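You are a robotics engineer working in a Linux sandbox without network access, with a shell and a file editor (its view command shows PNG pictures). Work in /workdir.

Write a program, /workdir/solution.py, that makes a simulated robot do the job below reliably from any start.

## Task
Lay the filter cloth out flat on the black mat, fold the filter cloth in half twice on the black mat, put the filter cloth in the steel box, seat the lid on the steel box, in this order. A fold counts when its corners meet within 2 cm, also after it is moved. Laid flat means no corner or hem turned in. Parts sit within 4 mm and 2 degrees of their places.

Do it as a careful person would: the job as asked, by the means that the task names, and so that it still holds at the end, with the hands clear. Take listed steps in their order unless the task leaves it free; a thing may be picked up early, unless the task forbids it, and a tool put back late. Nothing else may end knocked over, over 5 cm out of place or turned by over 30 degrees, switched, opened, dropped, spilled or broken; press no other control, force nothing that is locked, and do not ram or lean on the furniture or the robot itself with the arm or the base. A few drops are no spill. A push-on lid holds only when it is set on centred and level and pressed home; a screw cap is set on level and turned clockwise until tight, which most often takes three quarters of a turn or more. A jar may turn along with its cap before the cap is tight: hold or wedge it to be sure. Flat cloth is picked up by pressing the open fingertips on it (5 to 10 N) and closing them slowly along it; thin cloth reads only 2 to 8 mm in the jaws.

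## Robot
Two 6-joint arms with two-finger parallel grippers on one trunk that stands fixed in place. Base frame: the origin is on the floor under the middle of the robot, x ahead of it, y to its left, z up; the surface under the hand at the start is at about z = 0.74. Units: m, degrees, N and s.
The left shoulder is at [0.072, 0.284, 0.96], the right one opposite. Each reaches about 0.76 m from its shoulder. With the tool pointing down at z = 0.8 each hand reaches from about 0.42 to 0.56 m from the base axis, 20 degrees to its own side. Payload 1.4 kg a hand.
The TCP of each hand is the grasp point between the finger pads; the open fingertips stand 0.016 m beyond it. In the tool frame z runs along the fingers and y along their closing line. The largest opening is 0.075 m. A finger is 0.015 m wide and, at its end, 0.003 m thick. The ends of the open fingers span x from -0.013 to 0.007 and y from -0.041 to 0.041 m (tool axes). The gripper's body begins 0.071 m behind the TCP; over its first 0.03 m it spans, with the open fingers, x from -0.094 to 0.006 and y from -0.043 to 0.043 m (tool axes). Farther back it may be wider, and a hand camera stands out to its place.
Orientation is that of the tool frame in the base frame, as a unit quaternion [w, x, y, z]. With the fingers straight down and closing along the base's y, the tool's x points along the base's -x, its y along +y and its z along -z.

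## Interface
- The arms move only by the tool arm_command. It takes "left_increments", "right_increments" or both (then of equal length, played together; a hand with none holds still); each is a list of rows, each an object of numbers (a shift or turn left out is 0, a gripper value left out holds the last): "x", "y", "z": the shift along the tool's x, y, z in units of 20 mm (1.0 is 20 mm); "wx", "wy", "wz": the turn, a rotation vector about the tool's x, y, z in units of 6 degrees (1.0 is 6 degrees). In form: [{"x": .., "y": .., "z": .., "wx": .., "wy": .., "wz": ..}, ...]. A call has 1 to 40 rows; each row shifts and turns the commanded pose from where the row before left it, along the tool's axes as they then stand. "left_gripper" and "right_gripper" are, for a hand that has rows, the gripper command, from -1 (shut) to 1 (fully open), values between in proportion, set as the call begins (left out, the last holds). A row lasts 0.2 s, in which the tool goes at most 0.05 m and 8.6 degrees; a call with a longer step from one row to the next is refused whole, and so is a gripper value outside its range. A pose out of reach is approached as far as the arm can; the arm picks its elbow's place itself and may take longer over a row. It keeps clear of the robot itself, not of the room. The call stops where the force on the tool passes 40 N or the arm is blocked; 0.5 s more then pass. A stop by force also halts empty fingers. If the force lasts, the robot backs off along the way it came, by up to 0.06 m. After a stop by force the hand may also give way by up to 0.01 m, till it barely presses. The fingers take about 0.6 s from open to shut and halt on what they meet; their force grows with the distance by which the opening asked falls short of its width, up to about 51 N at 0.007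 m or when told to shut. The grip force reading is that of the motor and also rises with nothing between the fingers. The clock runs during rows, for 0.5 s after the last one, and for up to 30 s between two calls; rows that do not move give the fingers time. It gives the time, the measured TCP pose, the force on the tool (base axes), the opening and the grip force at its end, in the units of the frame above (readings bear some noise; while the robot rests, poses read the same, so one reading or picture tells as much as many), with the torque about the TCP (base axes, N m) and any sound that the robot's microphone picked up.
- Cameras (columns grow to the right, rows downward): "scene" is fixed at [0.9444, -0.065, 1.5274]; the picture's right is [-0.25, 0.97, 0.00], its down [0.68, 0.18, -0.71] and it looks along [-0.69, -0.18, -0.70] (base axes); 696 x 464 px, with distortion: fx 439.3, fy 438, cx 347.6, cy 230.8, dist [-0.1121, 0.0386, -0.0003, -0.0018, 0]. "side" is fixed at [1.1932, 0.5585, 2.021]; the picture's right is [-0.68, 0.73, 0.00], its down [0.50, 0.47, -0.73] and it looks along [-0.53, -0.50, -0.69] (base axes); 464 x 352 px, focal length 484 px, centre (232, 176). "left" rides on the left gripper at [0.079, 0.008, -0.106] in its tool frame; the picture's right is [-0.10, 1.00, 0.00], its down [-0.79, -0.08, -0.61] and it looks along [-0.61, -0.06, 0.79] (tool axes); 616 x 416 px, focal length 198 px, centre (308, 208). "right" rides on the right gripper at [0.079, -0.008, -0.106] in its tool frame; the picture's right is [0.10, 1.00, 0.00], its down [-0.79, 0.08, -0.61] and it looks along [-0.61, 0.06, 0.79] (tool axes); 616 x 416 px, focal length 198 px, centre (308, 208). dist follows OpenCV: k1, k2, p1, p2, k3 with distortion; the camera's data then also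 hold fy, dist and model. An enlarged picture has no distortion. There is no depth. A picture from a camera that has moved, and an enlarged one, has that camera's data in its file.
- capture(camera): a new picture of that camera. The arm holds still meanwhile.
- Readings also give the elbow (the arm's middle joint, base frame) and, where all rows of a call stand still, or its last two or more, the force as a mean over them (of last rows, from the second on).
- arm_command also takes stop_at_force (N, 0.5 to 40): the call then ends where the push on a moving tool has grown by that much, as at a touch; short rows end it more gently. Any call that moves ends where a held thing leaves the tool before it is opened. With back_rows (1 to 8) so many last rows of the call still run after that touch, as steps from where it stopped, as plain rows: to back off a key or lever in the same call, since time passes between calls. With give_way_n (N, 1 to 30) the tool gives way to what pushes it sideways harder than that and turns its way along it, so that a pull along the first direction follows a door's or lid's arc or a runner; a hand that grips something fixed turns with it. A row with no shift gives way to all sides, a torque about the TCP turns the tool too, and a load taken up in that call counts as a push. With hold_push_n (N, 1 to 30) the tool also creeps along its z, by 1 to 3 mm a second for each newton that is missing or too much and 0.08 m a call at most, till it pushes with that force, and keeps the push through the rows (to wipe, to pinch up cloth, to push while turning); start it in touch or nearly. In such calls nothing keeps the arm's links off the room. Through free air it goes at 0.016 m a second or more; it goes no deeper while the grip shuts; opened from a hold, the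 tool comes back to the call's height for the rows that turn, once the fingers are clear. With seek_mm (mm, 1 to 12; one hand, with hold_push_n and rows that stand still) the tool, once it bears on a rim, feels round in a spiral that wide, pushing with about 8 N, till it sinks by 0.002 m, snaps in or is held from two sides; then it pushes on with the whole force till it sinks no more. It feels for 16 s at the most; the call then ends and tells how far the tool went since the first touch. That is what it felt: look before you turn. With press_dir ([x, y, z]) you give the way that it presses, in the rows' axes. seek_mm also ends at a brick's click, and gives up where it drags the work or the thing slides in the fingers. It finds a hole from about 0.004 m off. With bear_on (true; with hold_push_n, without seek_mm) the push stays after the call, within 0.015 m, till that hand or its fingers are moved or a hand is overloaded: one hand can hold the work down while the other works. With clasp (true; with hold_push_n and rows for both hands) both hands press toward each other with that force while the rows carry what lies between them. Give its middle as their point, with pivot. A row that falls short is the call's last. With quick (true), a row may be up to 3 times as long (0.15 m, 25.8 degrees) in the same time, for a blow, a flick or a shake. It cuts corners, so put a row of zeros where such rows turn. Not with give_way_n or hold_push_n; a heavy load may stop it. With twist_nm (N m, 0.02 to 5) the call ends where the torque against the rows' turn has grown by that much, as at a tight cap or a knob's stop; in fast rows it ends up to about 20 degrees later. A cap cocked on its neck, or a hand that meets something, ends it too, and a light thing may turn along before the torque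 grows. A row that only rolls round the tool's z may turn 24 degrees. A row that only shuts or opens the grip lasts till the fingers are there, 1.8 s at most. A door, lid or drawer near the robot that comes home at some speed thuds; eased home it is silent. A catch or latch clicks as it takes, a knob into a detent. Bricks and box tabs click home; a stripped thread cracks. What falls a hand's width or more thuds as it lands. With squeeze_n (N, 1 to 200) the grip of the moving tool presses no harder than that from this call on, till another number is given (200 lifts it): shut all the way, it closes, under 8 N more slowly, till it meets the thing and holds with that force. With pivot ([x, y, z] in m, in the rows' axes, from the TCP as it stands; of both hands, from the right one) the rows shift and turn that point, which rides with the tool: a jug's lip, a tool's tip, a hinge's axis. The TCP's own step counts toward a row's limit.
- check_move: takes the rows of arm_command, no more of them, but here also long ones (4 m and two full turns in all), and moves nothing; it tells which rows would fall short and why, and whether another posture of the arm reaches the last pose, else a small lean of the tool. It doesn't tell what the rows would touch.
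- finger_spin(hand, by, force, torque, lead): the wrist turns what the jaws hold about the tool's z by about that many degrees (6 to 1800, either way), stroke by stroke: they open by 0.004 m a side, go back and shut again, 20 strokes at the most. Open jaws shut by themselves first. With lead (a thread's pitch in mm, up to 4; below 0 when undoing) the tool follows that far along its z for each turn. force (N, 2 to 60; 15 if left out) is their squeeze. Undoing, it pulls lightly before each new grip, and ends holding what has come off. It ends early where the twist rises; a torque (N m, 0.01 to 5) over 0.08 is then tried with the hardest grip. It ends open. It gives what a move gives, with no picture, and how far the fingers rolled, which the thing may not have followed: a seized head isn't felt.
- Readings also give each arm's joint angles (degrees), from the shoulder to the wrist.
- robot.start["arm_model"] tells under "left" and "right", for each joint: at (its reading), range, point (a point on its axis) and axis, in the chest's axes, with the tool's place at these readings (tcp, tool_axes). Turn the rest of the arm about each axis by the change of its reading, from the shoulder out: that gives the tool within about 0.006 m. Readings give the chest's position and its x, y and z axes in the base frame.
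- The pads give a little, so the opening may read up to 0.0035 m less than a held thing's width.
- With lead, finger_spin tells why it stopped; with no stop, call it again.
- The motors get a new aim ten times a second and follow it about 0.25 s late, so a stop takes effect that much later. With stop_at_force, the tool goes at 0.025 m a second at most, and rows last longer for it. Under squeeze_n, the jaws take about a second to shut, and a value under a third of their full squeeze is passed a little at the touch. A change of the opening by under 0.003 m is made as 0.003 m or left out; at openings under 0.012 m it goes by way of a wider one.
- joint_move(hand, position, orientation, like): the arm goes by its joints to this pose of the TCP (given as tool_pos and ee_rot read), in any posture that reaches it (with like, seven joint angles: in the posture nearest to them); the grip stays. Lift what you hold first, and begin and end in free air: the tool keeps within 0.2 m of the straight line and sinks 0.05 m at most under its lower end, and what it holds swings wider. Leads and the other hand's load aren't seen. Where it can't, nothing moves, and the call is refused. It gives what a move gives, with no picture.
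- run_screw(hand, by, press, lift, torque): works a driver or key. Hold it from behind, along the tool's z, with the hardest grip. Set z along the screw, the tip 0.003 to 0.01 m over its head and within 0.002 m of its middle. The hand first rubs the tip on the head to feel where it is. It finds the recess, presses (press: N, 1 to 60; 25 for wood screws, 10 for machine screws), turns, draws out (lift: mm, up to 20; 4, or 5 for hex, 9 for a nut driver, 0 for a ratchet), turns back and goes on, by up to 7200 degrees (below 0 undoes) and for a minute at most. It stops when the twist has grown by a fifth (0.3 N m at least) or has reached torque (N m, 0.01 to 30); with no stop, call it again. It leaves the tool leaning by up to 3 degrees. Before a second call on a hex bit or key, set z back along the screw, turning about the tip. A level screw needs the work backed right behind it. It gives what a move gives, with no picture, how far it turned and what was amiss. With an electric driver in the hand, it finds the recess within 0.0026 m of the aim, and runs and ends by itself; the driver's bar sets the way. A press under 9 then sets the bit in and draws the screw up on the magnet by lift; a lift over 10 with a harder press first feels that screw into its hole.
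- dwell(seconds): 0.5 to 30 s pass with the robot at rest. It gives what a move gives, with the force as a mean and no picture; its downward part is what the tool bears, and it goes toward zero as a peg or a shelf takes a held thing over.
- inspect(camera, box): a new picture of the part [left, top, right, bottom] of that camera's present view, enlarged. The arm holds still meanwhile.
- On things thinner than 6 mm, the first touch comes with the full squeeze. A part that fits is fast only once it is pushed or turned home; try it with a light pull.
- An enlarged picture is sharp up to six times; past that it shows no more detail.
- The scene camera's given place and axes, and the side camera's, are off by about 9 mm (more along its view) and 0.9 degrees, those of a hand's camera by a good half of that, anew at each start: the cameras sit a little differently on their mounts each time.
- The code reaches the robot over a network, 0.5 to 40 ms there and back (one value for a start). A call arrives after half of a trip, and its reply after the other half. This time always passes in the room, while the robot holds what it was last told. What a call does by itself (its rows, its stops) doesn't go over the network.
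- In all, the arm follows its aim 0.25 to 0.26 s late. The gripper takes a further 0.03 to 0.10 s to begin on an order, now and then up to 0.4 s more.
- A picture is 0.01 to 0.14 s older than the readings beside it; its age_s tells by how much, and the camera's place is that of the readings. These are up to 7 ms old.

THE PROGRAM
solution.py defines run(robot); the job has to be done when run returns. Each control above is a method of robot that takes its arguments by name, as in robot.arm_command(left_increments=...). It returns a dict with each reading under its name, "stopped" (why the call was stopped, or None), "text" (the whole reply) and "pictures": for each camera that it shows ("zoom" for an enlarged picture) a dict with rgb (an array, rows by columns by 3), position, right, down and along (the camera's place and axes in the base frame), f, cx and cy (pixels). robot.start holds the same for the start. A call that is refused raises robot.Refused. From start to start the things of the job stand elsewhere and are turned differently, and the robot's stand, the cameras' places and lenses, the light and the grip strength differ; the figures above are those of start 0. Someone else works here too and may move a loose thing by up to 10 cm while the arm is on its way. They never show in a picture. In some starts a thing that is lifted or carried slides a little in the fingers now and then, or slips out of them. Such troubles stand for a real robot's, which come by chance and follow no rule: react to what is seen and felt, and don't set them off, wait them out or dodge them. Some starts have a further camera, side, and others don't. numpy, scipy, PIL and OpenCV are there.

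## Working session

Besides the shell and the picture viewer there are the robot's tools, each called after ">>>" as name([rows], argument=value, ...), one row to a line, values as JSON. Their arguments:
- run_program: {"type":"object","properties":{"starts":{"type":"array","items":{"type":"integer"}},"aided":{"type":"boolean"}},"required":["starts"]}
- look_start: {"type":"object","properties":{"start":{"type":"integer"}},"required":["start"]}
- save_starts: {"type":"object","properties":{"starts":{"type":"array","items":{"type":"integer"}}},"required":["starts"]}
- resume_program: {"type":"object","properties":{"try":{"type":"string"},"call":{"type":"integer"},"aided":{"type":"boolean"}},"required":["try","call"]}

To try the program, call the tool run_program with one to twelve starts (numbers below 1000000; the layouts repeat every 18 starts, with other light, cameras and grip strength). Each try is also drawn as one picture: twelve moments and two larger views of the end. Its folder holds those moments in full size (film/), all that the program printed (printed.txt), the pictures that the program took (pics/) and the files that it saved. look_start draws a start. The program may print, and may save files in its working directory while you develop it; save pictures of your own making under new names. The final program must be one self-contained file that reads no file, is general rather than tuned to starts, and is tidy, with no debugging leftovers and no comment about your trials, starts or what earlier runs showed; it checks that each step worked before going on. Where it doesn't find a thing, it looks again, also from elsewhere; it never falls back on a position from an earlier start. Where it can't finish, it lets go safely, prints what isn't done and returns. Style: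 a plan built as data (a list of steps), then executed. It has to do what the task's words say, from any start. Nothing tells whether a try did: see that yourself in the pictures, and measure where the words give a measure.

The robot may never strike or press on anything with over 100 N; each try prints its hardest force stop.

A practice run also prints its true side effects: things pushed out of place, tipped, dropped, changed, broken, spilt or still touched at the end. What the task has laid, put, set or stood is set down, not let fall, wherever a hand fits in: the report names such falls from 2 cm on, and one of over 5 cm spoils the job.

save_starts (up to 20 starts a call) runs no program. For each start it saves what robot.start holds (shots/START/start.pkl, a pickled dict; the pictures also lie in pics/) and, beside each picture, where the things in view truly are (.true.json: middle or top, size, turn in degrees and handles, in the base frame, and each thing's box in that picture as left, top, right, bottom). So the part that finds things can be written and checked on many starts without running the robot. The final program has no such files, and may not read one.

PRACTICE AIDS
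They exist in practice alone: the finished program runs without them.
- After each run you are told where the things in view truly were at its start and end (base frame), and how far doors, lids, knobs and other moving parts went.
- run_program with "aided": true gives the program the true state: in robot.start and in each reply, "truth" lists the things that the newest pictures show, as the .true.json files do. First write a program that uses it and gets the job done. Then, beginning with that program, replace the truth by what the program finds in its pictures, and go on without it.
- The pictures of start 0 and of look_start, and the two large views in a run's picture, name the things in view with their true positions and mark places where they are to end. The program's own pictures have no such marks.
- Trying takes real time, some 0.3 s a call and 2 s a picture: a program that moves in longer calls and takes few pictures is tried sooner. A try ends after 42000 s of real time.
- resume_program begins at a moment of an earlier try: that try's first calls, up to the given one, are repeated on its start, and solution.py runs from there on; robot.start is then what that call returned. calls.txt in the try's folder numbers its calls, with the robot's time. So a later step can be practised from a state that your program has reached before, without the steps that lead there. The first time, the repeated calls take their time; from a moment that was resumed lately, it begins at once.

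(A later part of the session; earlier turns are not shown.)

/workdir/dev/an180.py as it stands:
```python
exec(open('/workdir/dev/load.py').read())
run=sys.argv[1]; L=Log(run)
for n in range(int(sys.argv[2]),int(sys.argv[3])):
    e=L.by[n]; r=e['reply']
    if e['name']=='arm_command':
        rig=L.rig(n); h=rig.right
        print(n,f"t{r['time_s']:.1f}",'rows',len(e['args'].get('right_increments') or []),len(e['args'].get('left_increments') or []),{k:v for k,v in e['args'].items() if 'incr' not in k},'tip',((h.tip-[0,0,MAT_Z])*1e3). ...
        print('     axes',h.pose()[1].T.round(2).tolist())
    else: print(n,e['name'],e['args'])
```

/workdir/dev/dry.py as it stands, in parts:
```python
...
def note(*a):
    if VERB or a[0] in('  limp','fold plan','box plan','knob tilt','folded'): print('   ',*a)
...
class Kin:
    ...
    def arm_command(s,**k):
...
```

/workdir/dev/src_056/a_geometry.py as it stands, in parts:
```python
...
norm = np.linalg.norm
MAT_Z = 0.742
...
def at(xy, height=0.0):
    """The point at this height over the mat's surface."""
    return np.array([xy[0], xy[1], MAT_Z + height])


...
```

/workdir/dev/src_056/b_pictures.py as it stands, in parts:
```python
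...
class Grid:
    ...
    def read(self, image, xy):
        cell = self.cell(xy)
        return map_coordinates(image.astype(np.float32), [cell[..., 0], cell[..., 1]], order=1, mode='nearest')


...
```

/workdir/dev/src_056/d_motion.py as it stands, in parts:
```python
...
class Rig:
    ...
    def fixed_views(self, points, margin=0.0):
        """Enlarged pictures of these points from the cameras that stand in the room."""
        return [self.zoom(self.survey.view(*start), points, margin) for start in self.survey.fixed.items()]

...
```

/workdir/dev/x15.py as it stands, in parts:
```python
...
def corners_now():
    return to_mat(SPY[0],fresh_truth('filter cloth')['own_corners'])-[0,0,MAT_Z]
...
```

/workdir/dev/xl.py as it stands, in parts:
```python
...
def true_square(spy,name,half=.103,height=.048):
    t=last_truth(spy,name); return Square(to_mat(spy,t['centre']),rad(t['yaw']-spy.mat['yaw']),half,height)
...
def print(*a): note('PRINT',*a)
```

```bash
cd /workdir && for s in 10 28 46 64 82 100 118 136 154 172 190 208 226; do ls -d runs/*_start$s 2>/dev/null | while read d; do echo "$d $(grep -c 'in the box' $d/notes.txt 2>/dev/null) $(grep 'limp' $d/notes.txt | tail -1 | cut -c1-60)"; done; done; awk '/put the cloth in the box 1/,/seat the lid on the box 1/' runs/055_start226/notes.txt | cut -c1-260; python3 dev/an180.py 055_start226 274 302
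```

```text
runs/006_start10  
runs/010_start10 0 
runs/012_start10 0 
runs/018_start10 0 
runs/020_start10 1 
runs/021_start10 0 
runs/024_start10 0 
runs/026_start10 0 
runs/029_start10 0 
runs/030_start10 0 
runs/031_start10  
runs/033_start28 1 
runs/034_start46 1 
runs/035_start64 1 [378 496s]   limpness [38, 23]
runs/037_start100 3 [136 152s]   limp [1, -1] hem -1 plans 1
runs/040_start154 0 [159 167s]   limp True True hem -1 plans 1
runs/041_start172 0 [160 167s]   limp True True hem -1 plans 1
runs/053_start208 3 [515 600s]   limp True True hem -1 plans 1
runs/055_start226 1 [176 177s]   limp True True hem -1 plans 1
[274 303s] #### put the cloth in the box 1
[279 313s]  miss [9, 1]
[282 318s]  miss [6, -2]
[282 318s] press r [  1. 107.] in -45 face 45 tilt 22 z-0 off 6,-2 F9 step 0.0 |
[285 325s]   swept w34 lag 2 z0.8
[287 326s]    held Straddle r sw0 op75 st0.0 ld0 sl0.85 | w34 z8 pinch -2 tool [[186, -4, -66]]
[287 326s]   stop [23, 73, 35] facing 12 roll -32 tilt 20 short 0
[287 326s]   stop [63, 43, 35] facing -4 roll -43 tilt 20 short 0
[287 326s]   stop [92, 2, 35] facing -21 roll -54 tilt 19 short 0
[287 326s]   stop [114, -42, 35] facing -33 roll -62 tilt 17 short 0
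[287 326s]   stop [129, -90, 35] facing -47 roll -70 tilt 14 short 0
[287 326s]   stop [127, -140, 35] facing -65 roll -82 tilt 7 short 0
[287 326s]   stop [106, -185, 45] facing -82 roll -94 tilt 0 short 0
[287 326s]   stop [73, -222, 64] facing -99 roll -103 tilt 0 short 0
[287 326s]   stop [31, -249, 75] facing -113 roll -103 tilt 0 short 0
[287 326s]   stop [-11, -276, 75] facing -122 roll -102 tilt 0 short 0
[287 326s]   stop [-53, -303, 63] facing -128 roll -101 tilt 0 short 0
[287 326s]   stop [-94, -332, 51] facing -132 roll -100 tilt 0 short 0
[287 326s]   stop [-133, -363, 33] facing -134 roll -99 tilt 0 short 0
[287 326s]   stop [-171, -396, 14] facing -135 roll -111 tilt 20 short 0
[291 339s]   snap tow-1 pic290 [[-70, -275, 51], [-61, -272, 50], [-124, -284, 19], [-121, -291, 27]] D [10, 11, 59, 63, 67, 71] tips [-193, 469, 303] [-183, -395, 17] w [184, 34]
[298 346s] == area 0.0212 open 0.220 top 0.792 [[-70, -274, 50], [-61, -271, 49], [-115, -282, 36], [-110, -287, 41]] D [9, 10, 43, 48, 52, 57]
[298 346s] box score 3.078
[298 346s] boxed [209, 169, 112, 220] [0, 0, 0, 0]
[298 346s] creases 128
[301 346s] #### seat the lid on the box 1
274 inspect {'camera': 'side', 'box': [92, 125, 300, 282]}
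275 t308.8 rows 16 16 {'right_gripper': 1.0} tip [-25.  75.  90.] F [-7.0, -9.3, -0.7] T [0.0, 0.11, 0.07] w 0.0749 q [48. 64. 38. 65. -0. -3.] None []
     axes [[-0.68, -0.67, -0.31], [-0.7, 0.71, 0.01], [0.22, 0.22, -0.95]]
276 capture {'camera': 'right'}
277 t311.0 rows 7 0 {} tip [-19.  90.  25.] F [0.7, 0.0, 2.3] T [-0.03, 0.13, -0.01] w 0.0749 q [48. 66. 48. 50. -0. -3.] None []
     axes [[-0.66, -0.66, -0.36], [-0.71, 0.71, 0.0], [0.25, 0.25, -0.93]]
278 t312.1 rows 3 0 {} tip [-17.  89.   5.] F [1.3, 1.1, 2.6] T [0.0, 0.12, -0.02] w 0.0749 q [48. 68. 49. 47. -1. -3.] None []
     axes [[-0.66, -0.66, -0.36], [-0.71, 0.71, -0.0], [0.25, 0.25, -0.93]]
279 t313.2 rows 3 0 {} tip [-19.  86.   0.] F [-0.3, -0.5, 9.5] T [0.23, 0.2, -0.01] w 0.0749 q [48. 68. 50. 47. -1. -3.] None []
     axes [[-0.66, -0.66, -0.35], [-0.71, 0.71, -0.01], [0.25, 0.24, -0.94]]
280 t314.8 rows 5 0 {} tip [-15.  93.  16.] F [-6.1, -6.8, 0.2] T [0.0, -0.1, -0.03] w 0.0749 q [48. 70. 42. 53.  0. -3.] None []
     axes [[-0.66, -0.66, -0.35], [-0.71, 0.7, 0.01], [0.24, 0.25, -0.94]]
281 t316.0 rows 3 0 {} tip [-15.  93.   9.] F [-0.2, -1.1, 2.1] T [-0.06, 0.08, 0.06] w 0.0749 q [48. 70. 44. 50. -0. -4.] None []
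     axes [[-0.67, -0.65, -0.35], [-0.7, 0.71, 0.01], [0.25, 0.26, -0.93]]
282 t317.5 rows 5 0 {} tip [-19.  89.  -0.] F [-5.1, -3.4, 9.3] T [-0.08, -0.19, -0.06] w 0.0749 q [48. 71. 45. 50. -0. -4.] None []
     axes [[-0.67, -0.66, -0.34], [-0.7, 0.71, 0.0], [0.24, 0.24, -0.94]]
283 inspect {'camera': 'right', 'box': [218, 120, 398, 242]}
284 t318.5 rows 2 0 {} tip [-19.  89.   1.] F [5.4, 6.7, 8.7] T [-0.12, -0.15, -0.12] w 0.0747 q [48. 68. 51. 45. -0. -3.] None []
     axes [[-0.66, -0.66, -0.36], [-0.71, 0.71, 0.0], [0.25, 0.26, -0.93]]
285 t325.4 rows 16 0 {'right_gripper': -1.0, 'squeeze_n': 30} tip [-19.  89.   1.] F [-8.3, -8.0, 7.0] T [0.11, -0.12, -0.07] w 0.0034 q [48. 68. 50. 46. -0. -3.] None []
     axes [[-0.66, -0.66, -0.36], [-0.71, 0.71, 0.0], [0.25, 0.25, -0.93]]
286 t326.5 rows 3 0 {} tip [-21.  87.   8.] F [5.1, 7.1, -2.9] T [0.12, -0.03, 0.0] w 0.0034 q [48. 66. 53. 45. -0. -3.] None []
     axes [[-0.66, -0.66, -0.36], [-0.71, 0.71, 0.01], [0.25, 0.26, -0.93]]
287 inspect {'camera': 'right', 'box': [218, 120, 398, 242]}
288 t336.2 rows 40 0 {} tip [-111. -327.   50.] F [4.2, 0.5, -1.1] T [0.06, 0.08, -0.03] w 0.0034 q [  -9.   16.  130.   42.    2. -100.] None []
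     axes [[0.31, 0.95, 0.01], [0.95, -0.31, -0.05], [-0.04, 0.03, -1.0]]
289 t338.6 rows 9 0 {} tip [-183. -395.   17.] F [0.9, -1.1, 1.8] T [0.11, 0.1, 0.07] w 0.0034 q [ -10.   12.  144.   35.  -19. -111.] None []
     axes [[0.46, 0.81, -0.36], [0.87, -0.49, 0.01], [-0.17, -0.32, -0.93]]
290 inspect {'camera': 'scene', 'box': [309, 143, 430, 224]}
291 inspect {'camera': 'side', 'box': [199, 76, 300, 153]}
292 t339.7 rows 2 0 {'right_gripper': -0.4666666666666667} tip [-184. -396.   16.] F [0.9, -1.8, 1.6] T [0.1, 0.04, 0.03] w 0.0203 q [ -10.   12.  144.   35.  -20. -111.] None []
     axes [[0.47, 0.8, -0.37], [0.87, -0.5, 0.02], [-0.17, -0.32, -0.93]]
293 t341.6 rows 6 0 {} tip [-185. -382.   87.] F [0.0, -2.0, -2.7] T [-0.12, -0.05, -0.01] w 0.0203 q [  -8.    1.  136.   57.  -18. -111.] None []
     axes [[0.42, 0.83, -0.36], [0.89, -0.46, -0.03], [-0.19, -0.3, -0.93]]
294 t346.4 rows 21 21 {} tip [-155. -314.  332.] F [-0.3, -0.8, -3.4] T [-0.03, -0.07, -0.08] w 0.0203 q [  4. -17.  95.  82.   0.  -1.] None []
     axes [[-0.9, -0.06, -0.42], [-0.06, 1.0, -0.01], [0.42, 0.02, -0.91]]
295 capture {'camera': 'left'}
296 capture {'camera': 'right'}
297 inspect {'camera': 'scene', 'box': [210, 118, 418, 257]}
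298 inspect {'camera': 'side', 'box': [109, 54, 283, 186]}
299 inspect {'camera': 'right', 'box': [102, 0, 528, 287]}
300 inspect {'camera': 'scene', 'box': [320, 145, 436, 222]}
301 inspect {'camera': 'side', 'box': [218, 84, 295, 142]}grep: runs/006_start10/notes.txt: No such file or directory
grep: runs/031_start10/notes.txt: No such file or directory
```

```bash
cd /workdir && cat > dev/an183.py <<'EOF'
import glob,re,numpy as np,os
for d in sorted(glob.glob('/workdir/runs/05[0-6]*')):
    if not os.path.exists(d+'/notes.txt'): continue
    T=open(d+'/notes.txt').read().split('\n'); hem=None; cur=[]; box=(-100,-317); press=''
    for i,l in enumerate(T+['']):
        m=re.search(r'hem (-?1) plans',l)
        if m: hem=int(m[1])
        if 'press r' in l: press=l
        m=re.search(r'  stop \[(-?\d+), (-?\d+), (-?\d+)\] facing (-?\d+)',l)
        if m: cur.append(list(map(int,m.groups())))
        elif cur:
            S=np.array(cur,float); cur=[]; way=np.array([-1,-1])/2**.5; ac=np.array([-way[1],way[0]]); mid=S[-1,:2]-105*way-3*ac
            al=(S[:,:2]-mid)@way; off=(S[:,:2]-mid)@ac; k=al.argmin()
            f=lambda a,v:np.interp(a,al[k:],v[k:])
            nxt=next((x for x in T[i:] if '== area' in x),''); D=re.search(r'D \[(.*)\]',nxt)
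            print(d[14:],'lay',int(d.split('start')[1])%18,'hem',hem,'n',len(S),re.search(r'press r (\[.*?\])',press)[1],'off@-200,-146,-100,-50',[round(f(a,off)) for a in(-200,-146,-100,-50)],'facing',[round(f(a,S[:,3])) for a in(-200,-146,-100,-50)],'z',[round(f(a,S[:,2])) for a in(-200,-146,-100,-50)],'D',D and D[1].split(',')[-1])
EOF
python3 dev/an183.py | sort -k5,5 -k3,3n
```

```text
055_start235 lay 1 hem -1 n 16 [ 27. 156.] off@-200,-146,-100,-50 [41, 31, 22, 14] facing [-112, -122, -128, -132] z [65, 75, 75, 64] D  21
053_start202 lay 4 hem -1 n 15 [-48. 170.] off@-200,-146,-100,-50 [36, 34, 27, 20] facing [-97, -110, -119, -125] z [61, 74, 75, 67] D  29
053_start203 lay 5 hem -1 n 14 [-39. 120.] off@-200,-146,-100,-50 [36, 37, 33, 25] facing [-86, -102, -112, -122] z [62, 74, 75, 66] D  14
056_start240 lay 6 hem -1 n 15 [ 43. 115.] off@-200,-146,-100,-50 [54, 38, 26, 17] facing [-106, -120, -126, -131] z [61, 74, 75, 64] D None
053_start205 lay 7 hem -1 n 14 [ 22. 111.] off@-200,-146,-100,-50 [47, 38, 28, 20] facing [-97, -112, -121, -127] z [59, 74, 75, 66] D  18
055_start223 lay 7 hem -1 n 15 [ 18. 110.] off@-200,-146,-100,-50 [56, 43, 30, 20] facing [-101, -117, -124, -130] z [61, 74, 75, 65] D  16
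056_start241 lay 7 hem -1 n 15 [  7. 114.] off@-200,-146,-100,-50 [54, 41, 30, 19] facing [-102, -117, -124, -130] z [62, 74, 75, 64] D None
053_start206 lay 8 hem -1 n 14 [-31. 107.] off@-200,-146,-100,-50 [36, 34, 29, 22] facing [-90, -105, -115, -122] z [61, 74, 75, 66] D  14
055_start224 lay 8 hem -1 n 15 [-36. 121.] off@-200,-146,-100,-50 [50, 45, 36, 26] facing [-95, -110, -119, -127] z [63, 74, 74, 64] D  32
056_start242 lay 8 hem -1 n 15 [-40. 113.] off@-200,-146,-100,-50 [49, 45, 36, 26] facing [-93, -108, -117, -126] z [64, 74, 75, 64] D None
053_start207 lay 9 hem -1 n 14 [-53. 106.] off@-200,-146,-100,-50 [33, 38, 34, 27] facing [-80, -98, -109, -119] z [61, 74, 75, 67] D  25
055_start225 lay 9 hem -1 n 14 [-61. 108.] off@-200,-146,-100,-50 [47, 48, 41, 31] facing [-84, -102, -113, -123] z [64, 74, 75, 65] D  27
056_start243 lay 9 hem -1 n 14 [-64. 104.] off@-200,-146,-100,-50 [45, 48, 41, 31] facing [-83, -101, -112, -122] z [64, 74, 75, 65] D None
053_start208 lay 10 hem -1 n 14 [  8. 108.] off@-200,-146,-100,-50 [42, 36, 28, 20] facing [-93, -109, -118, -125] z [58, 74, 75, 66] D  13
055_start226 lay 10 hem -1 n 14 [  1. 107.] off@-200,-146,-100,-50 [52, 43, 33, 22] facing [-96, -112, -121, -127] z [60, 74, 75, 64] D  57
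056_start244 lay 10 hem -1 n 14 [ -3. 107.] off@-200,-146,-100,-50 [53, 43, 33, 23] facing [-97, -113, -122, -128] z [61, 74, 75, 65] D None
053_start210 lay 12 hem -1 n 14 [-30. 120.] off@-200,-146,-100,-50 [36, 36, 31, 24] facing [-88, -104, -114, -122] z [60, 74, 75, 67] D  27
055_start228 lay 12 hem -1 n 14 [-25. 113.] off@-200,-146,-100,-50 [49, 44, 36, 26] facing [-92, -108, -117, -126] z [62, 74, 75, 65] D  22
054_start211 lay 13 hem -1 n 15 [-33. 113.] off@-200,-146,-100,-50 [57, 50, 39, 27] facing [-94, -110, -120, -128] z [59, 74, 75, 65] D  94
056_start247 lay 13 hem -1 n 15 [-28. 124.] off@-200,-146,-100,-50 [49, 44, 35, 26] facing [-95, -110, -120, -127] z [62, 74, 75, 65] D None
054_start215 lay 17 hem -1 n 15 [-29. 115.] off@-200,-146,-100,-50 [58, 51, 39, 27] facing [-93, -110, -120, -128] z [59, 73, 75, 65] D  27
055_start233 lay 17 hem -1 n 14 [-19.  90.] off@-200,-146,-100,-50 [52, 45, 36, 26] facing [-93, -110, -119, -126] z [63, 74, 75, 64] D  24
053_start199 lay 1 hem 1 n 10 [ 27. -21.] off@-200,-146,-100,-50 [18, 33, 32, 26] facing [-80, -98, -109, -120] z [64, 75, 75, 66] D  28
054_start217 lay 1 hem 1 n 11 [ 29. -22.] off@-200,-146,-100,-50 [47, 50, 42, 30] facing [-87, -105, -117, -126] z [62, 74, 75, 65] D  18
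053_start200 lay 2 hem 1 n 10 [-58. -27.] off@-200,-146,-100,-50 [-79, 9, 30, 33] facing [-56, -75, -92, -107] z [48, 75, 75, 66] D  21
054_start218 lay 2 hem 1 n 11 [-55. -27.] off@-200,-146,-100,-50 [-26, 40, 49, 45] facing [-57, -80, -98, -112] z [69, 75, 74, 65] D  11
056_start236 lay 2 hem 1 n 11 [-58. -24.] off@-200,-146,-100,-50 [-38, 29, 42, 40] facing [-58, -79, -96, -110] z [66, 75, 75, 65] D None
053_start201 lay 3 hem 1 n 10 [-52. -27.] off@-200,-146,-100,-50 [-83, 6, 28, 32] facing [-55, -74, -91, -106] z [47, 75, 75, 67] D  14
054_start219 lay 3 hem 1 n 11 [-51. -27.] off@-200,-146,-100,-50 [-17, 43, 51, 45] facing [-59, -81, -99, -114] z [71, 75, 74, 64] D  29
056_start237 lay 3 hem 1 n 11 [-59. -27.] off@-200,-146,-100,-50 [-32, 31, 42, 39] facing [-59, -80, -97, -111] z [68, 75, 74, 64] D None
054_start220 lay 4 hem 1 n 11 [-52. -20.] off@-200,-146,-100,-50 [-15, 43, 50, 44] facing [-59, -82, -99, -114] z [69, 75, 75, 65] D  18
056_start238 lay 4 hem 1 n 11 [-60. -25.] off@-200,-146,-100,-50 [-37, 29, 41, 39] facing [-59, -79, -96, -111] z [67, 75, 75, 64] D None
054_start221 lay 5 hem 1 n 10 [-32. -76.] off@-200,-146,-100,-50 [-49, 35, 49, 46] facing [-54, -76, -95, -110] z [65, 75, 74, 65] D  21
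056_start239 lay 5 hem 1 n 10 [-44. -71.] off@-200,-146,-100,-50 [-75, 20, 40, 40] facing [-54, -74, -92, -108] z [56, 75, 74, 64] D None
053_start209 lay 11 hem 1 n 9 [ 36. -79.] off@-200,-146,-100,-50 [3, 30, 33, 29] facing [-70, -91, -104, -114] z [63, 75, 75, 67] D  22
055_start227 lay 11 hem 1 n 10 [ 31. -77.] off@-200,-146,-100,-50 [23, 43, 41, 33] facing [-74, -95, -108, -119] z [68, 75, 75, 65] D  19
056_start245 lay 11 hem 1 n 10 [ 25. -73.] off@-200,-146,-100,-50 [22, 43, 42, 34] facing [-74, -94, -108, -119] z [70, 75, 74, 64] D None
056_start246 lay 12 hem 1 n 9 [-17. -76.] off@-200,-146,-100,-50 [-38, 29, 41, 39] facing [-56, -79, -96, -110] z [65, 75, 75, 65] D None
054_start212 lay 14 hem 1 n 11 [ 28. -25.] off@-200,-146,-100,-50 [47, 50, 43, 32] facing [-86, -104, -116, -125] z [62, 74, 75, 65] D  22
054_start213 lay 15 hem 1 n 11 [-15. -24.] off@-200,-146,-100,-50 [27, 50, 48, 38] facing [-72, -94, -108, -120] z [67, 74, 75, 64] D  15
055_start231 lay 15 hem 1 n 11 [-11. -23.] off@-200,-146,-100,-50 [16, 41, 41, 34] facing [-72, -93, -107, -118] z [70, 75, 75, 65] D  17
055_start232 lay 16 hem 1 n 11 [-51. -25.] off@-200,-146,-100,-50 [-30, 31, 41, 38] facing [-59, -81, -98, -112] z [67, 75, 75, 64] D  33
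```

```bash
cd /workdir && cat > dev/an184.py <<'EOF'
import pickle,glob,numpy as np,sys,os,re
from multiprocessing import Pool
def one(d):
    try: D=pickle.load(open(d+'/log.pkl','rb'))
    except Exception as e: return []
    out=[]; last=None; near=9; pos={h:np.array(D['start'][h+'_tool_pos']) for h in('left','right')}
    for t in D['start'].get('truth') or []:
        if t['name']=='steel lid': last=(0,np.array(t['centre']),t['yaw'])
    first=True
    for e in D['log']:
        for h in pos:
            if h+'_tool_pos' in e['reply']: pos[h]=np.array(e['reply'][h+'_tool_pos'])
        if last is not None: near=min(near,min(np.linalg.norm(p-last[1]) for p in pos.values()))
        for t in e['reply'].get('truth') or []:
            if t['name']=='steel lid':
                c=np.array(t['centre'])
                if last:
                    n0,c0,y0=last
                    if np.linalg.norm(c-c0)>.008 and near>.05 and c[2]<.765 and c0[2]<.765: out.append(f"{d[14:]} lay {int(d.split('start')[1])%18} calls {n0}-{e['n']} d {((c-c0)*1e3).round()} yaw {t['yaw']-y0:.0f} near {near*1e3:.0f} from {c0}")
                last=(e['n'],c,t['yaw']); near=min(np.linalg.norm(p-c) for p in pos.values())
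    return out
if __name__=='__main__':
    ds=sorted(d for d in glob.glob('/workdir/runs/0*') if os.path.exists(d+'/log.pkl'))
    with Pool(2) as p:
        for r in p.imap(one,ds):
            for l in r: print(l)
EOF
python3 dev/an184.py | head -60; for s in 238 239 241; do echo == $s; awk '/seat the lid on the box 1/,0' runs/056_start$s/notes.txt | cut -c1-200 | head -32; done
```

```text
011_start12 lay 12 calls 27-28 d [ 42. -12.   0.] yaw 0 near 92 from [ 0.667 -0.355  0.757]
011_start8 lay 8 calls 27-28 d [-32.  67.   0.] yaw 3 near 87 from [ 0.678 -0.251  0.758]
033_start31 lay 13 calls 346-347 d [ 29. -37.  -1.] yaw 1 near 98 from [ 0.643 -0.302  0.758]
033_start31 lay 13 calls 350-351 d [ 15. -17.   0.] yaw 4 near 124 from [ 0.682 -0.352  0.757]
033_start31 lay 13 calls 352-353 d [ 6. -7.  0.] yaw 1 near 140 from [ 0.698 -0.37   0.757]
050_start186 lay 6 calls 26-27 d [  0. -14.   0.] yaw 0 near 96 from [ 0.618 -0.231  0.758]
050_start186 lay 6 calls 27-28 d [  1. -15.   0.] yaw 0 near 96 from [ 0.618 -0.245  0.758]
050_start186 lay 6 calls 28-29 d [  1. -27.   0.] yaw 1 near 99 from [ 0.619 -0.26   0.758]
050_start186 lay 6 calls 29-30 d [  0. -18.  -1.] yaw 2 near 109 from [ 0.62  -0.287  0.758]
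053_start202 lay 4 calls 358-359 d [-19. -46.  -1.] yaw -7 near 86 from [ 0.706 -0.343  0.758]
053_start202 lay 4 calls 360-361 d [-4. -8.  0.] yaw -1 near 103 from [ 0.685 -0.395  0.757]
055_start228 lay 12 calls 30-31 d [-11.   6.   0.] yaw 3 near 99 from [ 0.667 -0.355  0.757]
055_start235 lay 1 calls 26-27 d [-61. -29.   0.] yaw 0 near 131 from [ 0.659 -0.388  0.757]
055_start235 lay 1 calls 27-28 d [-13.  -6.   0.] yaw 1 near 53 from [ 0.598 -0.417  0.757]
055_start235 lay 1 calls 30-31 d [-9.  1.  0.] yaw 0 near 50 from [ 0.585 -0.423  0.757]
== 238
[214 298s] #### seat the lid on the box 1
[214 298s] knob tilt 44
[220 304s]    before grip [177, -273] [0. 1.] 0.3d z0.4 sl[0.2 0.7]
[224 310s] PRINT seat the lid on the box: the lid is not in the hand
[232 318s] == area 0.0185
[232 318s] knob [952, 937, 756, 736, 759]
[232 318s] box score 3.496
[232 318s]    things [209, -183] 0.008 [-101, -319]
[232 318s] #### seat the lid on the box 2
[232 318s] knob tilt 50
[238 326s]    before grip [209, -183] [-0.1 -0.2] -0.1d z0.3 sl[-0.3  0.4]
[247 336s]    carried [91, -320] [-0.2  2.6] 3.3d z-4.6 sl[0.7 0.8]
[247 336s] box score 2.820
[247 336s]    beside [-101, -319]
[252 339s]    carried [-99, -320] [-1.3 -1.3] 0.1d z4.4 sl[-0.8 -0.9]
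[252 339s]    under lid [-100, -319]
[258 346s]    unloaded [-103, -322] None
[259 348s]    let go [-104, -321] None
[260 349s]    nudged 1 [-3, -1, 3]
[260 349s]    nudged aside [-105, -305] None
[262 352s]    behind [-150, -303] None
[263 354s]    nudged 1 [-5, -3, -5]
[263 354s]    nudged ahead [-114, -301] None
[270 360s] == area 0.0000
[270 360s] knob [505, 848, 938, 938, 938]
[270 360s]    things [-98, -318] 0.051 [-101, -319]
[280 368s]    END [-98, -318] [-0.1  0.2] 0.1d z-0.0 sl[-0.   0.1]
[280 368s]    ridges 0.000 None 0.000 0.000
[280 368s]    ridges 0.000 0.000 0.000 None
[280 368s] LEFT UNDONE []
== 239
[269 353s] #### seat the lid on the box 1
[269 353s] knob tilt 34
[275 358s]    before grip [167, -330] [ 0.1 -0.2] -0.1d z0.2 sl[ 0.2 -0.8]
[280 365s] PRINT seat the lid on the box: the lid is not in the hand
[288 373s] == area 0.0195
[288 373s] knob [938, 938, 733, 563, 536]
[288 373s] box score 3.326
[288 373s]    things [209, -360] 0.007 [-100, -319]
[288 373s] #### seat the lid on the box 2
[288 373s] knob tilt 46
[294 380s]    before grip [209, -360] [0.1 0.1] -0.1d z0.1 sl[ 0.5 -0.6]
[300 389s] !! stopped in row 6 (right hand): the held thing left the tool; the commanded pose is now the measured one
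[300 389s] PRINT seat the lid on the box: the lid is not in the hand
[308 397s] == area 0.0193
[308 397s] box score 3.434
[308 397s]    things [204, -359] 0.007 [-100, -319]
[308 397s] #### seat the lid on the box 3
[308 397s] knob tilt 44
[314 402s]    before grip [204, -359] [ 0.2 -0.2] 0.0d z0.0 sl[ 0.4 -0.8]
[325 413s]    carried [90, -320] [-1.1 -0.7] -0.7d z-0.7 sl[ 0.3 -0.3]
[325 413s] box score 2.831
[325 413s]    beside [-101, -319]
[330 416s]    carried [-99, -321] [-0.  3.] 0.2d z-0.4 sl[-0.6 -0.2]
[330 416s]    under lid [-100, -319]
[336 423s]    unloaded [-101, -317] None
[337 424s]    let go [-102, -318] None
[338 426s]    nudged 1 [3, 2, 3]
[339 427s]    nudged 2 [-1, 1, 2]
[339 427s]    nudged aside [-103, -332] None
[341 430s]    behind [-143, -325] None
[342 432s]    nudged 1 [-6, -1, -5]
[342 432s]    nudged ahead [-109, -324] None
== 241
[334 409s] #### seat the lid on the box 1
[334 409s] knob tilt 26
[340 414s]    before grip [194, -321] [ 0.2 -0.5] -0.1d z-0.3 sl[ 0.3 -0.6]
[343 419s] PRINT seat the lid on the box: the lid is not in the hand
[351 427s] == area 0.0168
[351 427s] knob [952, 938, 785, 797, 818]
[351 427s] box score 3.568
[351 427s]    things [140, -355] 0.008 [-102, -319]
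[351 427s] #### seat the lid on the box 2
[351 427s] knob tilt 14
[357 434s]    before grip [140, -355] [ 0.2 -0.9] -0.3d z-0.5 sl[ 0.2 -1.1]
[367 443s]    carried [88, -318] [-1.4 -3.6] 0.0d z-0.1 sl[ 0.1 -0.8]
[367 443s] box score 3.127
[367 443s]    beside [-102, -319]
[372 447s]    carried [-102, -318] [-0.8  2.3] 0.2d z1.5 sl[-0.3  0.8]
[372 447s]    under lid [-102, -318]
[378 454s]    unloaded [-104, -322] None
[379 456s]    let go [-104, -321] None
[380 458s]    nudged 1 [3, -1, 2]
[381 458s]    nudged 2 [1, 0, 1]
[381 458s]    nudged aside [-105, -310] None
[383 461s]    behind [-147, -316] None
[384 463s]    nudged 1 [7, 0, 2]
[385 464s]    nudged 2 [7, 0, 1]
[386 466s]    nudged 3 [-1, 1, 1]
[386 466s]    nudged ahead [-116, -317] None
[393 471s] == area 0.0000
[393 471s] knob [742, 749, 952, 952, 952]
[393 471s]    things [-92, -314] 0.052 [-102, -319]
[403 479s]    END [-92, -314] [-0.2  0.2] -0.0d z0.2 sl[-0.  -0.2]
[403 479s]    ridges 0.000 None 0.000 0.000
[403 479s]    ridges 0.000 0.000 0.000 None
```

```bash
cd /workdir && cat src/j_lid.py src/f_steel_vision.py
```

```text
# ---------------------------------------------------------------- the lid

LID_WEIGHT = 4.0
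KNOB_BITE = 0.012
KNOB_WIDTHS = (0.024, 0.036)
CARRY_HEIGHT = LID_ON_BOX + 0.028
SEATING_SHY = 0.003
NUDGE = 0.008
FINGER_FRONT = 0.006


def overhead_pose(hand, square, ahead):
    """A pose from which the hand's camera looks down on the square, so far ahead of its middle."""
    way = hand.outward(square.middle)
    facing = way + np.pi / 2 + wrap(square.yaw - way, np.pi / 2)
    axes = grip_axes(facing, rad(20), facing - rad(120))
    camera = at(square.middle + ahead * direction(facing), square.height + 0.39)
    return hand.reach(camera + axes @ (TCP_TO_TIP - hand.survey.mount[hand.name][0]), axes)


def knob_joints(hand, lid, axes, back=0.0, rise=0.0):
    return hand.joints(at(lid.middle, lid.height + KNOB_MIDDLE + rise) + (KNOB_BITE - back) * axes[:, 2], axes)


def knob_axes(hand, lid, goals):
    """The most upright axes with which the hand holds the knob both here and at the goals; or None."""
    for elbow, intrusion in ((ELBOW_SPARE + rad(5), 0.0), (ELBOW_SPARE, 0.0), (0.0, 0.0), (0.0, 0.006), (0.0, 0.012)):
        for tilt in rad(np.arange(0, 53, 2)):
            for swing in rad([0, 15, -15, 30, -30]):
                axes = grip_axes(hand.outward(lid.middle) + swing, tilt)
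                poses = (knob_joints(hand, place, about_z(wrap(place.yaw - lid.yaw, np.pi / 2)) @ axes, rise=rise)
                         for place in [lid] + goals for rise in (0.004, CARRY_HEIGHT - place.height))
                if all(q[2] > elbow and hand.can_take(q, intrusion) for q in poses):
                    return axes
    return None


def draw_nearer(rig, lid):
    """Press the fingertips on the lid, this side of its knob, and slide it toward the shoulder."""
    hand = rig.right
    way, length = hand.outward(lid.middle), max(norm(lid.middle - hand.foot[:2]) - 0.66, 0.03)

    def pose(back, height):
        return upright(hand, at(lid.middle - back * direction(way), lid.height + height), way, rad(34))

    rig.travel({hand: pose(0.1, 0.07)}, openings={hand: 0.02})
    rig.line({hand: [pose(0.08, 0.02)]}, speed=0.1)
    rig.line({hand: [pose(0.08, 0.002)]}, speed=0.02, loads={hand: hand.bearing(-8 * UP)})
    start = hand.tip
    for pull in (5, 7, 9, 11):
        load = hand.bearing(-np.r_[pull * direction(way), 8])
        rig.line({hand: [pose(0.08 + length, 0.002)]}, speed=0.04, loads={hand: load})
        stage_drawn(hand, lid)
        if norm(hand.tip - start) > 0.7 * length:
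            break
    draw_back(rig, hand)


class Carried:
    """The lid in a hand, as it was last seen."""

    def __init__(self, hand, lid):
        self.hand = hand
        self.fix(lid)

    def fix(self, lid):
        tip, axes = self.hand.pose()
        level = turn(np.r_[left_of(lid.slope), 0])
        self.lid = lid
        self.offset, self.axes = level @ (tip - at(lid.middle, lid.height)), level @ axes

    def joints(self, xy, height, yaw):
        turned = about_z(wrap(yaw - self.lid.yaw, np.pi / 2))
        return self.hand.joints(at(xy, height) + turned @ self.offset, turned @ self.axes)

    def expected(self):
        """Where the lid is now, if it has not slid."""
        tip, axes = self.hand.pose()
        turned = axes @ self.axes.T
        middle = tip - turned @ self.offset
        return Square(middle, self.lid.yaw + heading(turned[:, 0]), LID_HALF, middle[2] - MAT_Z, -turned[:2, 2])

    def held(self):
        return KNOB_WIDTHS[0] < self.hand.width < KNOB_WIDTHS[1]

    def move(self, rig, stops, speed, **extras):
        went = rig.line({self.hand: [self.joints(*stop) for stop in stops]}, speed, **extras)
        if not went or not self.held():
            raise Failed('the lid met something' if self.held() else 'the lid is not in the hand')

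    def look(self, views):
        """Learn from these pictures how the lid has slid in the hand."""
        lid = self.expected()
        near = 2.0 * (norm(SEARCH_GRID.xy - lid.middle, axis=-1) < 0.025)
        seen = fit_lid(views, lid) or fit_lid(views, search_square(
            views, LID_HALF, lid.height, lid.yaw + rad(np.arange(-15, 16, 3)), near)[0])
        stage_lid('carried', lid, seen)
        self.fix(seen or lid)
        return self.expected()

    def set_down(self, rig, place):
        """Carry the lid to this place on the table, lower it and let it go."""
        now = self.expected()
        self.move(rig, [(now.middle, CARRY_HEIGHT, now.yaw), (place.middle, CARRY_HEIGHT, place.yaw),
                        (place.middle, LID_ON_TABLE + 0.015, place.yaw)], 0.12)
        self.move(rig, [(place.middle, LID_ON_TABLE, place.yaw)], 0.03)
        leave_knob(rig)


def take_lid(job, goals):
    """Grip the knob and lift the lid clear of the box's rim."""
    rig, hand, lid = job.rig, job.rig.right, job.lid
    for name in ('lid', 'knob', 'box') if lid.height > BOX_RIM - 0.01 else ('lid', 'knob'):
        rig.obstacles.pop(name, None)
    axes, rise = knob_axes(hand, lid, goals), 0.0 if lid.half else 0.004
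    if axes is None:
        if lid.height < BOX_RIM and norm(lid.middle - hand.foot[:2]) > 0.62:
            draw_nearer(rig, lid)
        raise Failed('the lid is out of reach')
    note('knob tilt', round(np.degrees(np.arccos(-axes[2, 2]))))
    rig.travel({hand: knob_joints(hand, lid, axes, 0.05, 0.03), rig.left: watch_pose(rig.left, goals[0].middle)},
               openings={hand: 0.065})
    if lid.half:
        views = rig.close_views([rig.left], [at(lid.middle, lid.height)], 0.17) + [rig.glance(hand)]
        lid = fit_lid(views, lid)
        stage_lid('before grip', job.lid, lid)
        if lid is None:
            job.lid = find_lid(views, job.box) or job.lid
            raise Failed('the lid is no longer where it was')
    if not rig.line({hand: [knob_joints(hand, lid, axes, back, rise + 0.1 * back) for back in (0.03, 0)]}, speed=0.07):
        raise Failed('the fingers met the lid')
    rig.settle([hand], 0.002)
    rig.grip({hand: 0.0}, rows=4, squeeze_n=200)
    closing = unit(axes[:2, 1])
    middle = lid.middle + ((hand.tip[:2] - lid.middle) @ closing) * closing
    job.carried = carried = Carried(hand, Square(middle, lid.yaw, LID_HALF, lid.height))
    carried.move(rig, [(middle, lid.height + 0.002, lid.yaw)], 0.05)
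    hand.burden = LID_WEIGHT
    carried.move(rig, [(middle, lid.height + 0.015, lid.yaw), (middle, CARRY_HEIGHT + 6 * rise, lid.yaw)], 0.1)
    return carried


def draw_back(rig, hand):
    tip, axes = hand.pose()
    rig.line({hand: [hand.reach(tip - 0.035 * axes[:, 2] + 0.03 * UP, axes, hand.q)]}, speed=0.12)


def leave_knob(rig):
    hand = rig.right
    hand.burden = 0.0
    rig.play({hand: [hand.q]})
    rig.grip({hand: 0.06}, rows=3)
    draw_back(rig, hand)


def parking_place(job):
    """A place on the table behind the box, clear of the mat."""
    behind = max(job.box.corners()[:, 0].max() + LID_HALF + 0.03, np.clip(job.lid.middle[0], 0.135, 0.18))
    return Square((behind, -0.34), 0.0, LID_HALF, LID_ON_TABLE)


def lid_aside(job):
    site = Square(job.site.middle, heading(job.site.ahead), CLOTH_SIDE / 2)
    corners = job.lid.corners()
    return site.outside(np.linspace(corners, np.roll(corners, 1, 0), 20)).min() > 0.022


def park_lid(job):
    place = parking_place(job)
    take_lid(job, [place]).set_down(job.rig, place)


def bring_over_box(job, carried, beside):
    """Measure the box with the lid held beside it, and carry the lid over it; again if the box moves meanwhile."""
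    rig, last = job.rig, None
    for _ in range(3):
        carried.move(rig, [(beside.middle, CARRY_HEIGHT, beside.yaw)], 0.15)
        views = rig.close_views([rig.left], [at(job.box.middle, BOX_RIM), at(beside.middle, BOX_RIM)], 0.19)
        box = find_box(views, carried.look(views), job.box)
        stage_box('beside', box)
        if box is None:
            break
        job.box = box
        carried.move(rig, [(box.middle, CARRY_HEIGHT, box.yaw)], 0.12)
        views = rig.close_views([rig.left], [at(box.middle, BOX_RIM)], 0.15)
        under = fit_box(hide(views, carried.look(views)), box.middle, box.yaw)
        stage_box('under lid', under)
        if any(other and norm(other.middle - box.middle) < most for other, most in ((under, 0.012), (last, 0.003))):
            return box
        last = box
    raise Failed('the box is not where it was')


def lower_onto(rig, carried, aim, yaw, ahead):
    """Lower the lid until the rim bears it; again where it has come down short of the aim or wide of it."""
    hand, lead = carried.hand, 0
    for _ in range(3):
        hand.burden = LID_WEIGHT
        carried.move(rig, [(aim + lead, LID_ON_BOX + 0.013, yaw)], 0.05, rows=3)
        rig.settle([hand], 0.0012, 3)
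        carried.move(rig, [(aim + lead, LID_ON_BOX + 0.003, yaw)], 0.02)
        hand.burden = 0.0
        rig.play({hand: [hand.q]})
        miss = carried.expected().middle - aim
        stage_lid('unloaded', carried.expected(), None, aim)
        if miss @ ahead > -0.0035 and norm(miss) < 0.006:
            break
        lead = lead - 0.5 * np.clip(miss, -0.008, 0.008)


def nudge(rig, hand, way, length):
    """Move the fingertips so far this level way, pushing harder where they fall short."""
    push, end = np.r_[way, 0], hand.tip + length * np.r_[way, 0]
    goal = hand.shifted(hand.q, end)
    for force in (1, 2, 3):
        rig.line({hand: [goal]}, speed=0.025, loads={hand: hand.bearing(force * push)})
        note('   nudged', force, np.array([(end - hand.tip) @ push, (end - hand.tip) @ np.r_[left_of(way), 0], end[2] - hand.tip[2]]))
        if (end - hand.tip) @ push < 0.002:
            break


def seat_lid(job):
    """Set the lid down a little short of its place, and nudge it sideways and then ahead, so that its lip drops in."""
    rig, hand, box = job.rig, job.rig.right, job.box
    beside = Square((max(box.middle[0] + 0.19, 0.09), box.middle[1]), box.yaw, LID_HALF, CARRY_HEIGHT)
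    carried = take_lid(job, [Square(box.middle, box.yaw, LID_HALF, LID_ON_BOX), beside])
    box = bring_over_box(job, carried, beside)
    facing = heading(-hand.pose()[1][:, 0])
    ahead = direction(facing + wrap(box.yaw - facing, np.pi / 2))
    aside = left_of(ahead) * (-1) ** job.tries[seat_lid]
    aim = box.middle - SEATING_SHY * (ahead + aside)
    lower_onto(rig, carried, aim, box.yaw, ahead)
    (tip, axes), knob, play = hand.pose(), carried.expected().middle, 0.005
    rig.grip({hand: 2 * (KNOB_RADIUS + play)}, rows=3)
    stage_lid('let go', carried.expected(), None, aim)
    nudge(rig, hand, aside, play + NUDGE)
    stage_lid('nudged aside', carried.expected(), None, aim)
    knob = at(knob + max((hand.tip - tip)[:2] @ aside - play, 0) * aside, LID_ON_BOX + KNOB_MIDDLE + 0.002)
    behind = knob - (KNOB_RADIUS + FINGER_FRONT + 0.012) * np.r_[ahead, 0]
    ready = hand.reach(behind, axes, hand.q)
    rig.line({hand: [ready]}, speed=0.06, openings={hand: 0.06})
    rig.grip({hand: 0.013}, rows=2)
    stage_lid('behind', carried.expected(), None, aim)
    nudge(rig, hand, ahead, (behind - hand.tip)[:2] @ ahead + 0.018 + NUDGE)
    stage_lid('nudged ahead', carried.expected(), None, aim)
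    rig.line({hand: [ready]}, speed=0.08)
    draw_back(rig, hand)


def seated(job):
    """Whether the lid lies level on the rim, and no part of the rim shows beside it from above."""
    rig, lid = job.rig, job.lid
    if not lid.half or lid.height < BOX_RIM or norm(lid.middle - job.box.middle) > 0.03:
        return False
    above = []
    for ahead in (-0.01, 0.06):
        rig.travel({rig.right: overhead_pose(rig.right, lid, ahead)})
        above.append(rig.zoom(rig.look('right'), [at(lid.middle, lid.height)], 0.14))
    lid = fit_lid(rig.close_views([rig.left], [at(lid.middle, lid.height)], 0.14) + above, lid)
    stage_lid('END', job.lid, lid)
    return (lid is not None and lid.height < LID_ON_BOX + 0.0018 and norm(lid.slope) < rad(0.85)
            and not any([rim_shows(view, lid) for view in above]))


# ---------------------------------------------------------------- seeing the box and the lid

BOX_HALF, BOX_RIM = 0.1015, 0.048
LID_HALF, LID_ON_TABLE, LID_ON_BOX = 0.105, 0.008, 0.0515
KNOB_RADIUS, KNOB_MIDDLE, KNOB_TOP = 0.016, 0.018, 0.026
SEARCH_GRID = Grid((-0.38, -0.56), (0.40, 0.34), 0.003)
ACROSS_EDGE = np.arange(-0.02, 0.02001, 0.00025)


def mean_over(image, offsets):
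    """For each cell of the search grid, the image's mean over these offsets from it."""
    cells = np.int32(np.round(offsets / SEARCH_GRID.step))
    reach = np.abs(cells).max()
    kernel = np.zeros((2 * reach + 1,) * 2, np.float32)
    np.add.at(kernel, tuple((cells + reach).T), 1 / len(cells))
    return cv2.filter2D(image, -1, kernel, borderType=cv2.BORDER_CONSTANT)


def edge_field(views, height):
    """The edges that the views show at this height, as strength times the phase of twice their normal's heading."""
    total, weight = 0, 0.2
    for view in views:
        image = SEARCH_GRID.draw(view, view.logs, MAT_Z + height)
        usable = cv2.erode(np.float32(SEARCH_GRID.draw(view, ~view.hidden, MAT_Z + height) > 0.99), disc(1))
        slope = (cv2.Sobel(image, -1, 0, 1) + 1j * cv2.Sobel(image, -1, 1, 0)) / 4
        field = (slope ** 2).mean(-1)
        total = total + usable * np.clip((np.sqrt(np.abs(field)) - 0.1) / 0.15, 0, 1) * np.exp(1j * np.angle(field))
        weight = weight + usable
    return np.complex64(total / weight)


def search_square(views, half, height, yaws, bonus):
    """The square whose four sides best fit the edges in the views, with a bonus by place; and its score."""
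    field, best = edge_field(views, height), (-np.inf,)
    along = np.linspace(-0.85, 0.85, 60)[:, None] * half
    for yaw in yaws:
        score = bonus
        for normal in (direction(yaw), direction(yaw + np.pi / 2)):
            edges = np.maximum((field * np.exp(-2j * heading(normal))).real, 0).astype(np.float32)
            lines = np.sqrt(np.maximum(mean_over(edges, along * left_of(normal)), 0))
            shift = np.int32(np.round(half * normal / SEARCH_GRID.step))
            score = score + np.roll(lines, shift, (0, 1)) + np.roll(lines, -shift, (0, 1))
        cell = np.unravel_index(score.argmax(), score.shape)
        best = max(best, (score[cell], yaw, *SEARCH_GRID.place(cell)))
    return Square(best[2:], best[1], half, height), best[0]


def knob_likeness(views, height):
    """For each place, how much it looks like a black knob with a grey plate all round it at this height."""
    ring = np.array([radius * direction(angle) for angle in np.arange(0, 6.2, 0.21) for radius in (0.06, 0.085)])
    total, weight = 0, 0.2
    for view in views:
        shown = SEARCH_GRID.draw(view, ~view.hidden, MAT_Z + height) > 0.99
        light, grey = (np.where(shown, SEARCH_GRID.draw(view, image, MAT_Z + height), unseen)
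                       for image, unseen in ((view.logs[..., 1], 5.5), (view.grey(), 1.0)))
        plate = np.min([mean_over(light, sector) for sector in np.split(ring, 6)], 0)
        z = MAT_Z + height + KNOB_MIDDLE
        knob = cv2.blur(SEARCH_GRID.draw(view, view.logs[..., 1], z), (5, 5))
        usable = SEARCH_GRID.draw(view, ~view.hidden, z) > 0.99
        total = total + usable * mean_over(grey, ring) * np.clip((plate - knob) / 0.7, 0, 1)
        weight = weight + usable
    return total / weight


def side_profiles(view, square):
    """For each stretch of the square's sides that the view shows: its side and middle, the colours across it,
    the width of a pixel there, and how far outward it would seem to lie for each metre that it lay higher."""
    for side in range(4):
        normal = direction(square.yaw + side * np.pi / 2)
        for place in np.linspace(-0.68, 0.68, 5) * square.half:
            along = place + np.linspace(-0.014, 0.014, 9)[:, None, None]
            points = square.top(square.middle + along * left_of(normal) + (square.half + ACROSS_EDGE)[:, None] * normal)
            pixels, spot = view.project(points), points[4, len(ACROSS_EDGE) // 2]
            middle = pixels[:, len(ACROSS_EDGE) // 2]
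            if view.inside(middle, 4).all() and not view.hidden[tuple(np.int32(middle).T[::-1])].any():
                colours = np.stack([view.sample(view.logs[..., c], pixels).mean(0) for c in range(3)], -1)
                span = abs(left_of(unit(middle[-1] - middle[0])) @ (pixels[4, -1] - pixels[4, 0]))
                ray = spot - view.place
                yield side, spot[:2], colours, np.ptp(ACROSS_EDGE) / span, ray[:2] @ normal / -ray[2]


def rim_brightness(colours, pixel):
    """How much brighter each offset is than both its neighbourhoods."""
    light, gap = colours[:, 2], int(max(0.0025, 2.2 * pixel) / 0.00025)
    light = gaussian_filter1d(light, 2)
    return light - np.maximum(np.roll(light, gap), np.roll(light, -gap))


def rim_offset(colours, pixel, reach):
    brightness = rim_brightness(colours, pixel) * (np.abs(ACROSS_EDGE) < reach)
    return ACROSS_EDGE[brightness.argmax()] if brightness.max() > 0.06 else None


def plate_offset(colours, pixel, reach):
    """The first sharp change of colour on the way out from a plain plate."""
    gap = int(max(0.0005, pixel) / 0.00025)
    change = norm(np.roll(colours, -gap, 0) - np.roll(colours, gap, 0), axis=1) * (np.abs(ACROSS_EDGE) < reach)
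    peaks = (change > max(0.4 * change.max(), 0.12)) & (change >= np.roll(change, -1))
    return ACROSS_EDGE[peaks.argmax()] if peaks.any() else None


def fit_square(views, square, offset_in, play=0.0005, share=0.5):
    """The square, its top free by so much, moved onto the edges near its sides; None unless this share of them fits."""
    freedom = np.diag([0.02, 0.02, 0.2, 0.0007, play, 4 * play, 4 * play]) ** 2
    for reach in (0.011, 0.005):
        found = [(side, *(spot - square.middle), offset_in(colours, pixel, reach), pixel, shift)
                 for view in views for side, spot, colours, pixel, shift in side_profiles(view, square)]
        count, found = len(found), np.array([row for row in found if row[3] is not None]).reshape(-1, 6)
        side, x, y, offset, pixel, shift = found.T
        if len(set(side % 2)) < 2 or len(found) < 6:
            return None
        normal, noise = direction(square.yaw + side * np.pi / 2), 0.0005 + pixel / 2
        slopes = np.c_[normal.T, x * normal[1] - y * normal[0], np.ones(len(side)), shift, shift * x, shift * y]
        change = robust_fit(lambda trial: (slopes @ trial - offset) / noise, freedom, np.zeros(7), 1.0)[0]
        square = Square(square.middle + change[:2], square.yaw + change[2], square.half, square.height + change[4],
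                        square.slope + change[5:])
    fits = np.abs(slopes @ change - offset) < 2 * noise
    return square if fits.sum() > share * count else None


def fit_lid(views, lid):
    return fit_square(views, lid, plate_offset, 0.006)


def fit_box(views, middle, yaw, share=0.5):
    return fit_square(views, Square(middle, yaw, BOX_HALF, BOX_RIM), rim_offset, share=share)


def rim_strength(views, box):
    """How brightly the views show a rim all round this box."""
    return np.mean([np.clip(rim_brightness(colours, pixel)[np.abs(ACROSS_EDGE) < 0.0015].max(), 0, 0.3)
                    for view in views for _, _, colours, pixel, _ in side_profiles(view, box)])


def find_lid(views, box):
    """The lid on the table or on the box; where it lies askew on the box, a square of no size under its knob."""
    heights = np.linspace(LID_ON_TABLE, LID_ON_BOX, 5)
    on_table = (SEARCH_GRID.xy @ SIDE_NORMALS[:, :2].T < TABLE_SIDES - 0.04).all(-1)
    maps = np.array([knob_likeness(views, height) * on_table for height in heights])
    note('knob', maps.max((1, 2)))
    found = []
    for height, likeness in zip(heights[[0, -1]], maps[[0, -1]]):
        near = cv2.dilate(np.uint8(likeness > max(0.75 * maps.max(), 0.35)), disc(4))
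        found.append((*search_square(views, LID_HALF, height, rad(np.arange(0, 90, 3)), 2.0 * near), near))
    for square, _, near in sorted(found, key=lambda row: -row[1]):
        lid = fit_lid(views, square)
        if lid and SEARCH_GRID.read(near, lid.middle[None])[0] > 0.5:
            return lid
    maps = maps * (box.outside(SEARCH_GRID.xy) < 0.03 if box else 0)
    level, *cell = np.argwhere(maps > max(0.9 * maps.max(), 0.5)).T
    return Square(SEARCH_GRID.place(np.median(cell, 1)), 0.0, 0.0, heights[level].mean()) if len(level) else None


def find_box(views, lid, last):
    """The open box, which does not stand where the lid lies, and may still stand where it last did."""
    taken = np.float32(norm(SEARCH_GRID.xy - lid.middle, axis=-1) < LID_HALF)
    square, score = search_square(hide(views, lid), BOX_HALF, BOX_RIM, rad(np.arange(-45, 45, 3)), -2 * taken)
    note('box score', float(score))
    guesses = filter(None, (score > 2.3 and square, last))
    fits = [fit_box(views, guess.middle + [shift, 0], guess.yaw, 0.4) for guess in guesses for shift in (-0.008, 0, 0.008)]
    return max(filter(None, fits), key=lambda box: rim_strength(views, box), default=None)


def rim_shows(view, lid):
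    """Whether a view from above shows the box's bright rim outside some side of the lid."""
    ridges = [[], [], [], []]
    for side, _, colours, pixel, _ in side_profiles(view, lid):
        grey = colours[:, 0] - colours[:, 1] - view.white[0] < 0.13
        ridges[side].append((rim_brightness(colours, pixel) * grey * (np.abs(ACROSS_EDGE - 0.01) < 0.0075)).max())
    note('   ridges', *[float(np.median(side)) if len(side) > 2 else None for side in ridges])
    return any(len(side) > 2 and np.median(side) > 0.25 for side in ridges)


def hide(views, lid):
    """Mark in the views what the lid covers."""
    for view in views:
        outline = view.project(lid.top(Square(lid.middle, lid.yaw, lid.half + 0.005).corners()))
        view.hidden = cv2.fillConvexPoly(np.uint8(view.hidden), np.int32(outline), 1) > 0
    return views
```

```bash
cd /workdir && python3 - <<'EOF'
import pickle
D=pickle.load(open('runs/056_start244/log.pkl','rb')); by={e['n']:e for e in D['log']}
rows=[{k:round(v,6) for k,v in r.items()} for r in by[198]['args']['right_increments']]
open('dev/x39.py','w').write(f'ROWS={rows!r}\n'+'''
def nothing(*a,**k): return 0
stage_drawn=stage_limpness=stage_scoop=stage_snap=stage_stroke=stage_tow=stage_fold=stage_drag=stage_flap=stage_left=stage_tip=nothing
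def watch(spy,rig,tag):
    h=rig.right; rig.fixed_views([at([0.0,-.25],.03)],.2); B=true_square(spy,'steel box')
    note(tag,f'pic{spy.n-1}','tip',h.tip-[0,0,MAT_Z],'box',B.middle,round(np.degrees(B.yaw)),'C',corners_now())
def experiment(spy,rig,resumed):
    spy.mat=dict(top=[0.43,0.03,0.742],yaw=-90.0)
    watch(spy,rig,'start')
    k=0
    for n in (24,4,3,3,3,3):
        rig.read(spy.arm_command(right_increments=ROWS[k:k+n])); k+=n; watch(spy,rig,f'rows {k}')
''')
EOF
python3 dev/build.py dev/x39.py 056_start244 197
```

```text
(no output)
```

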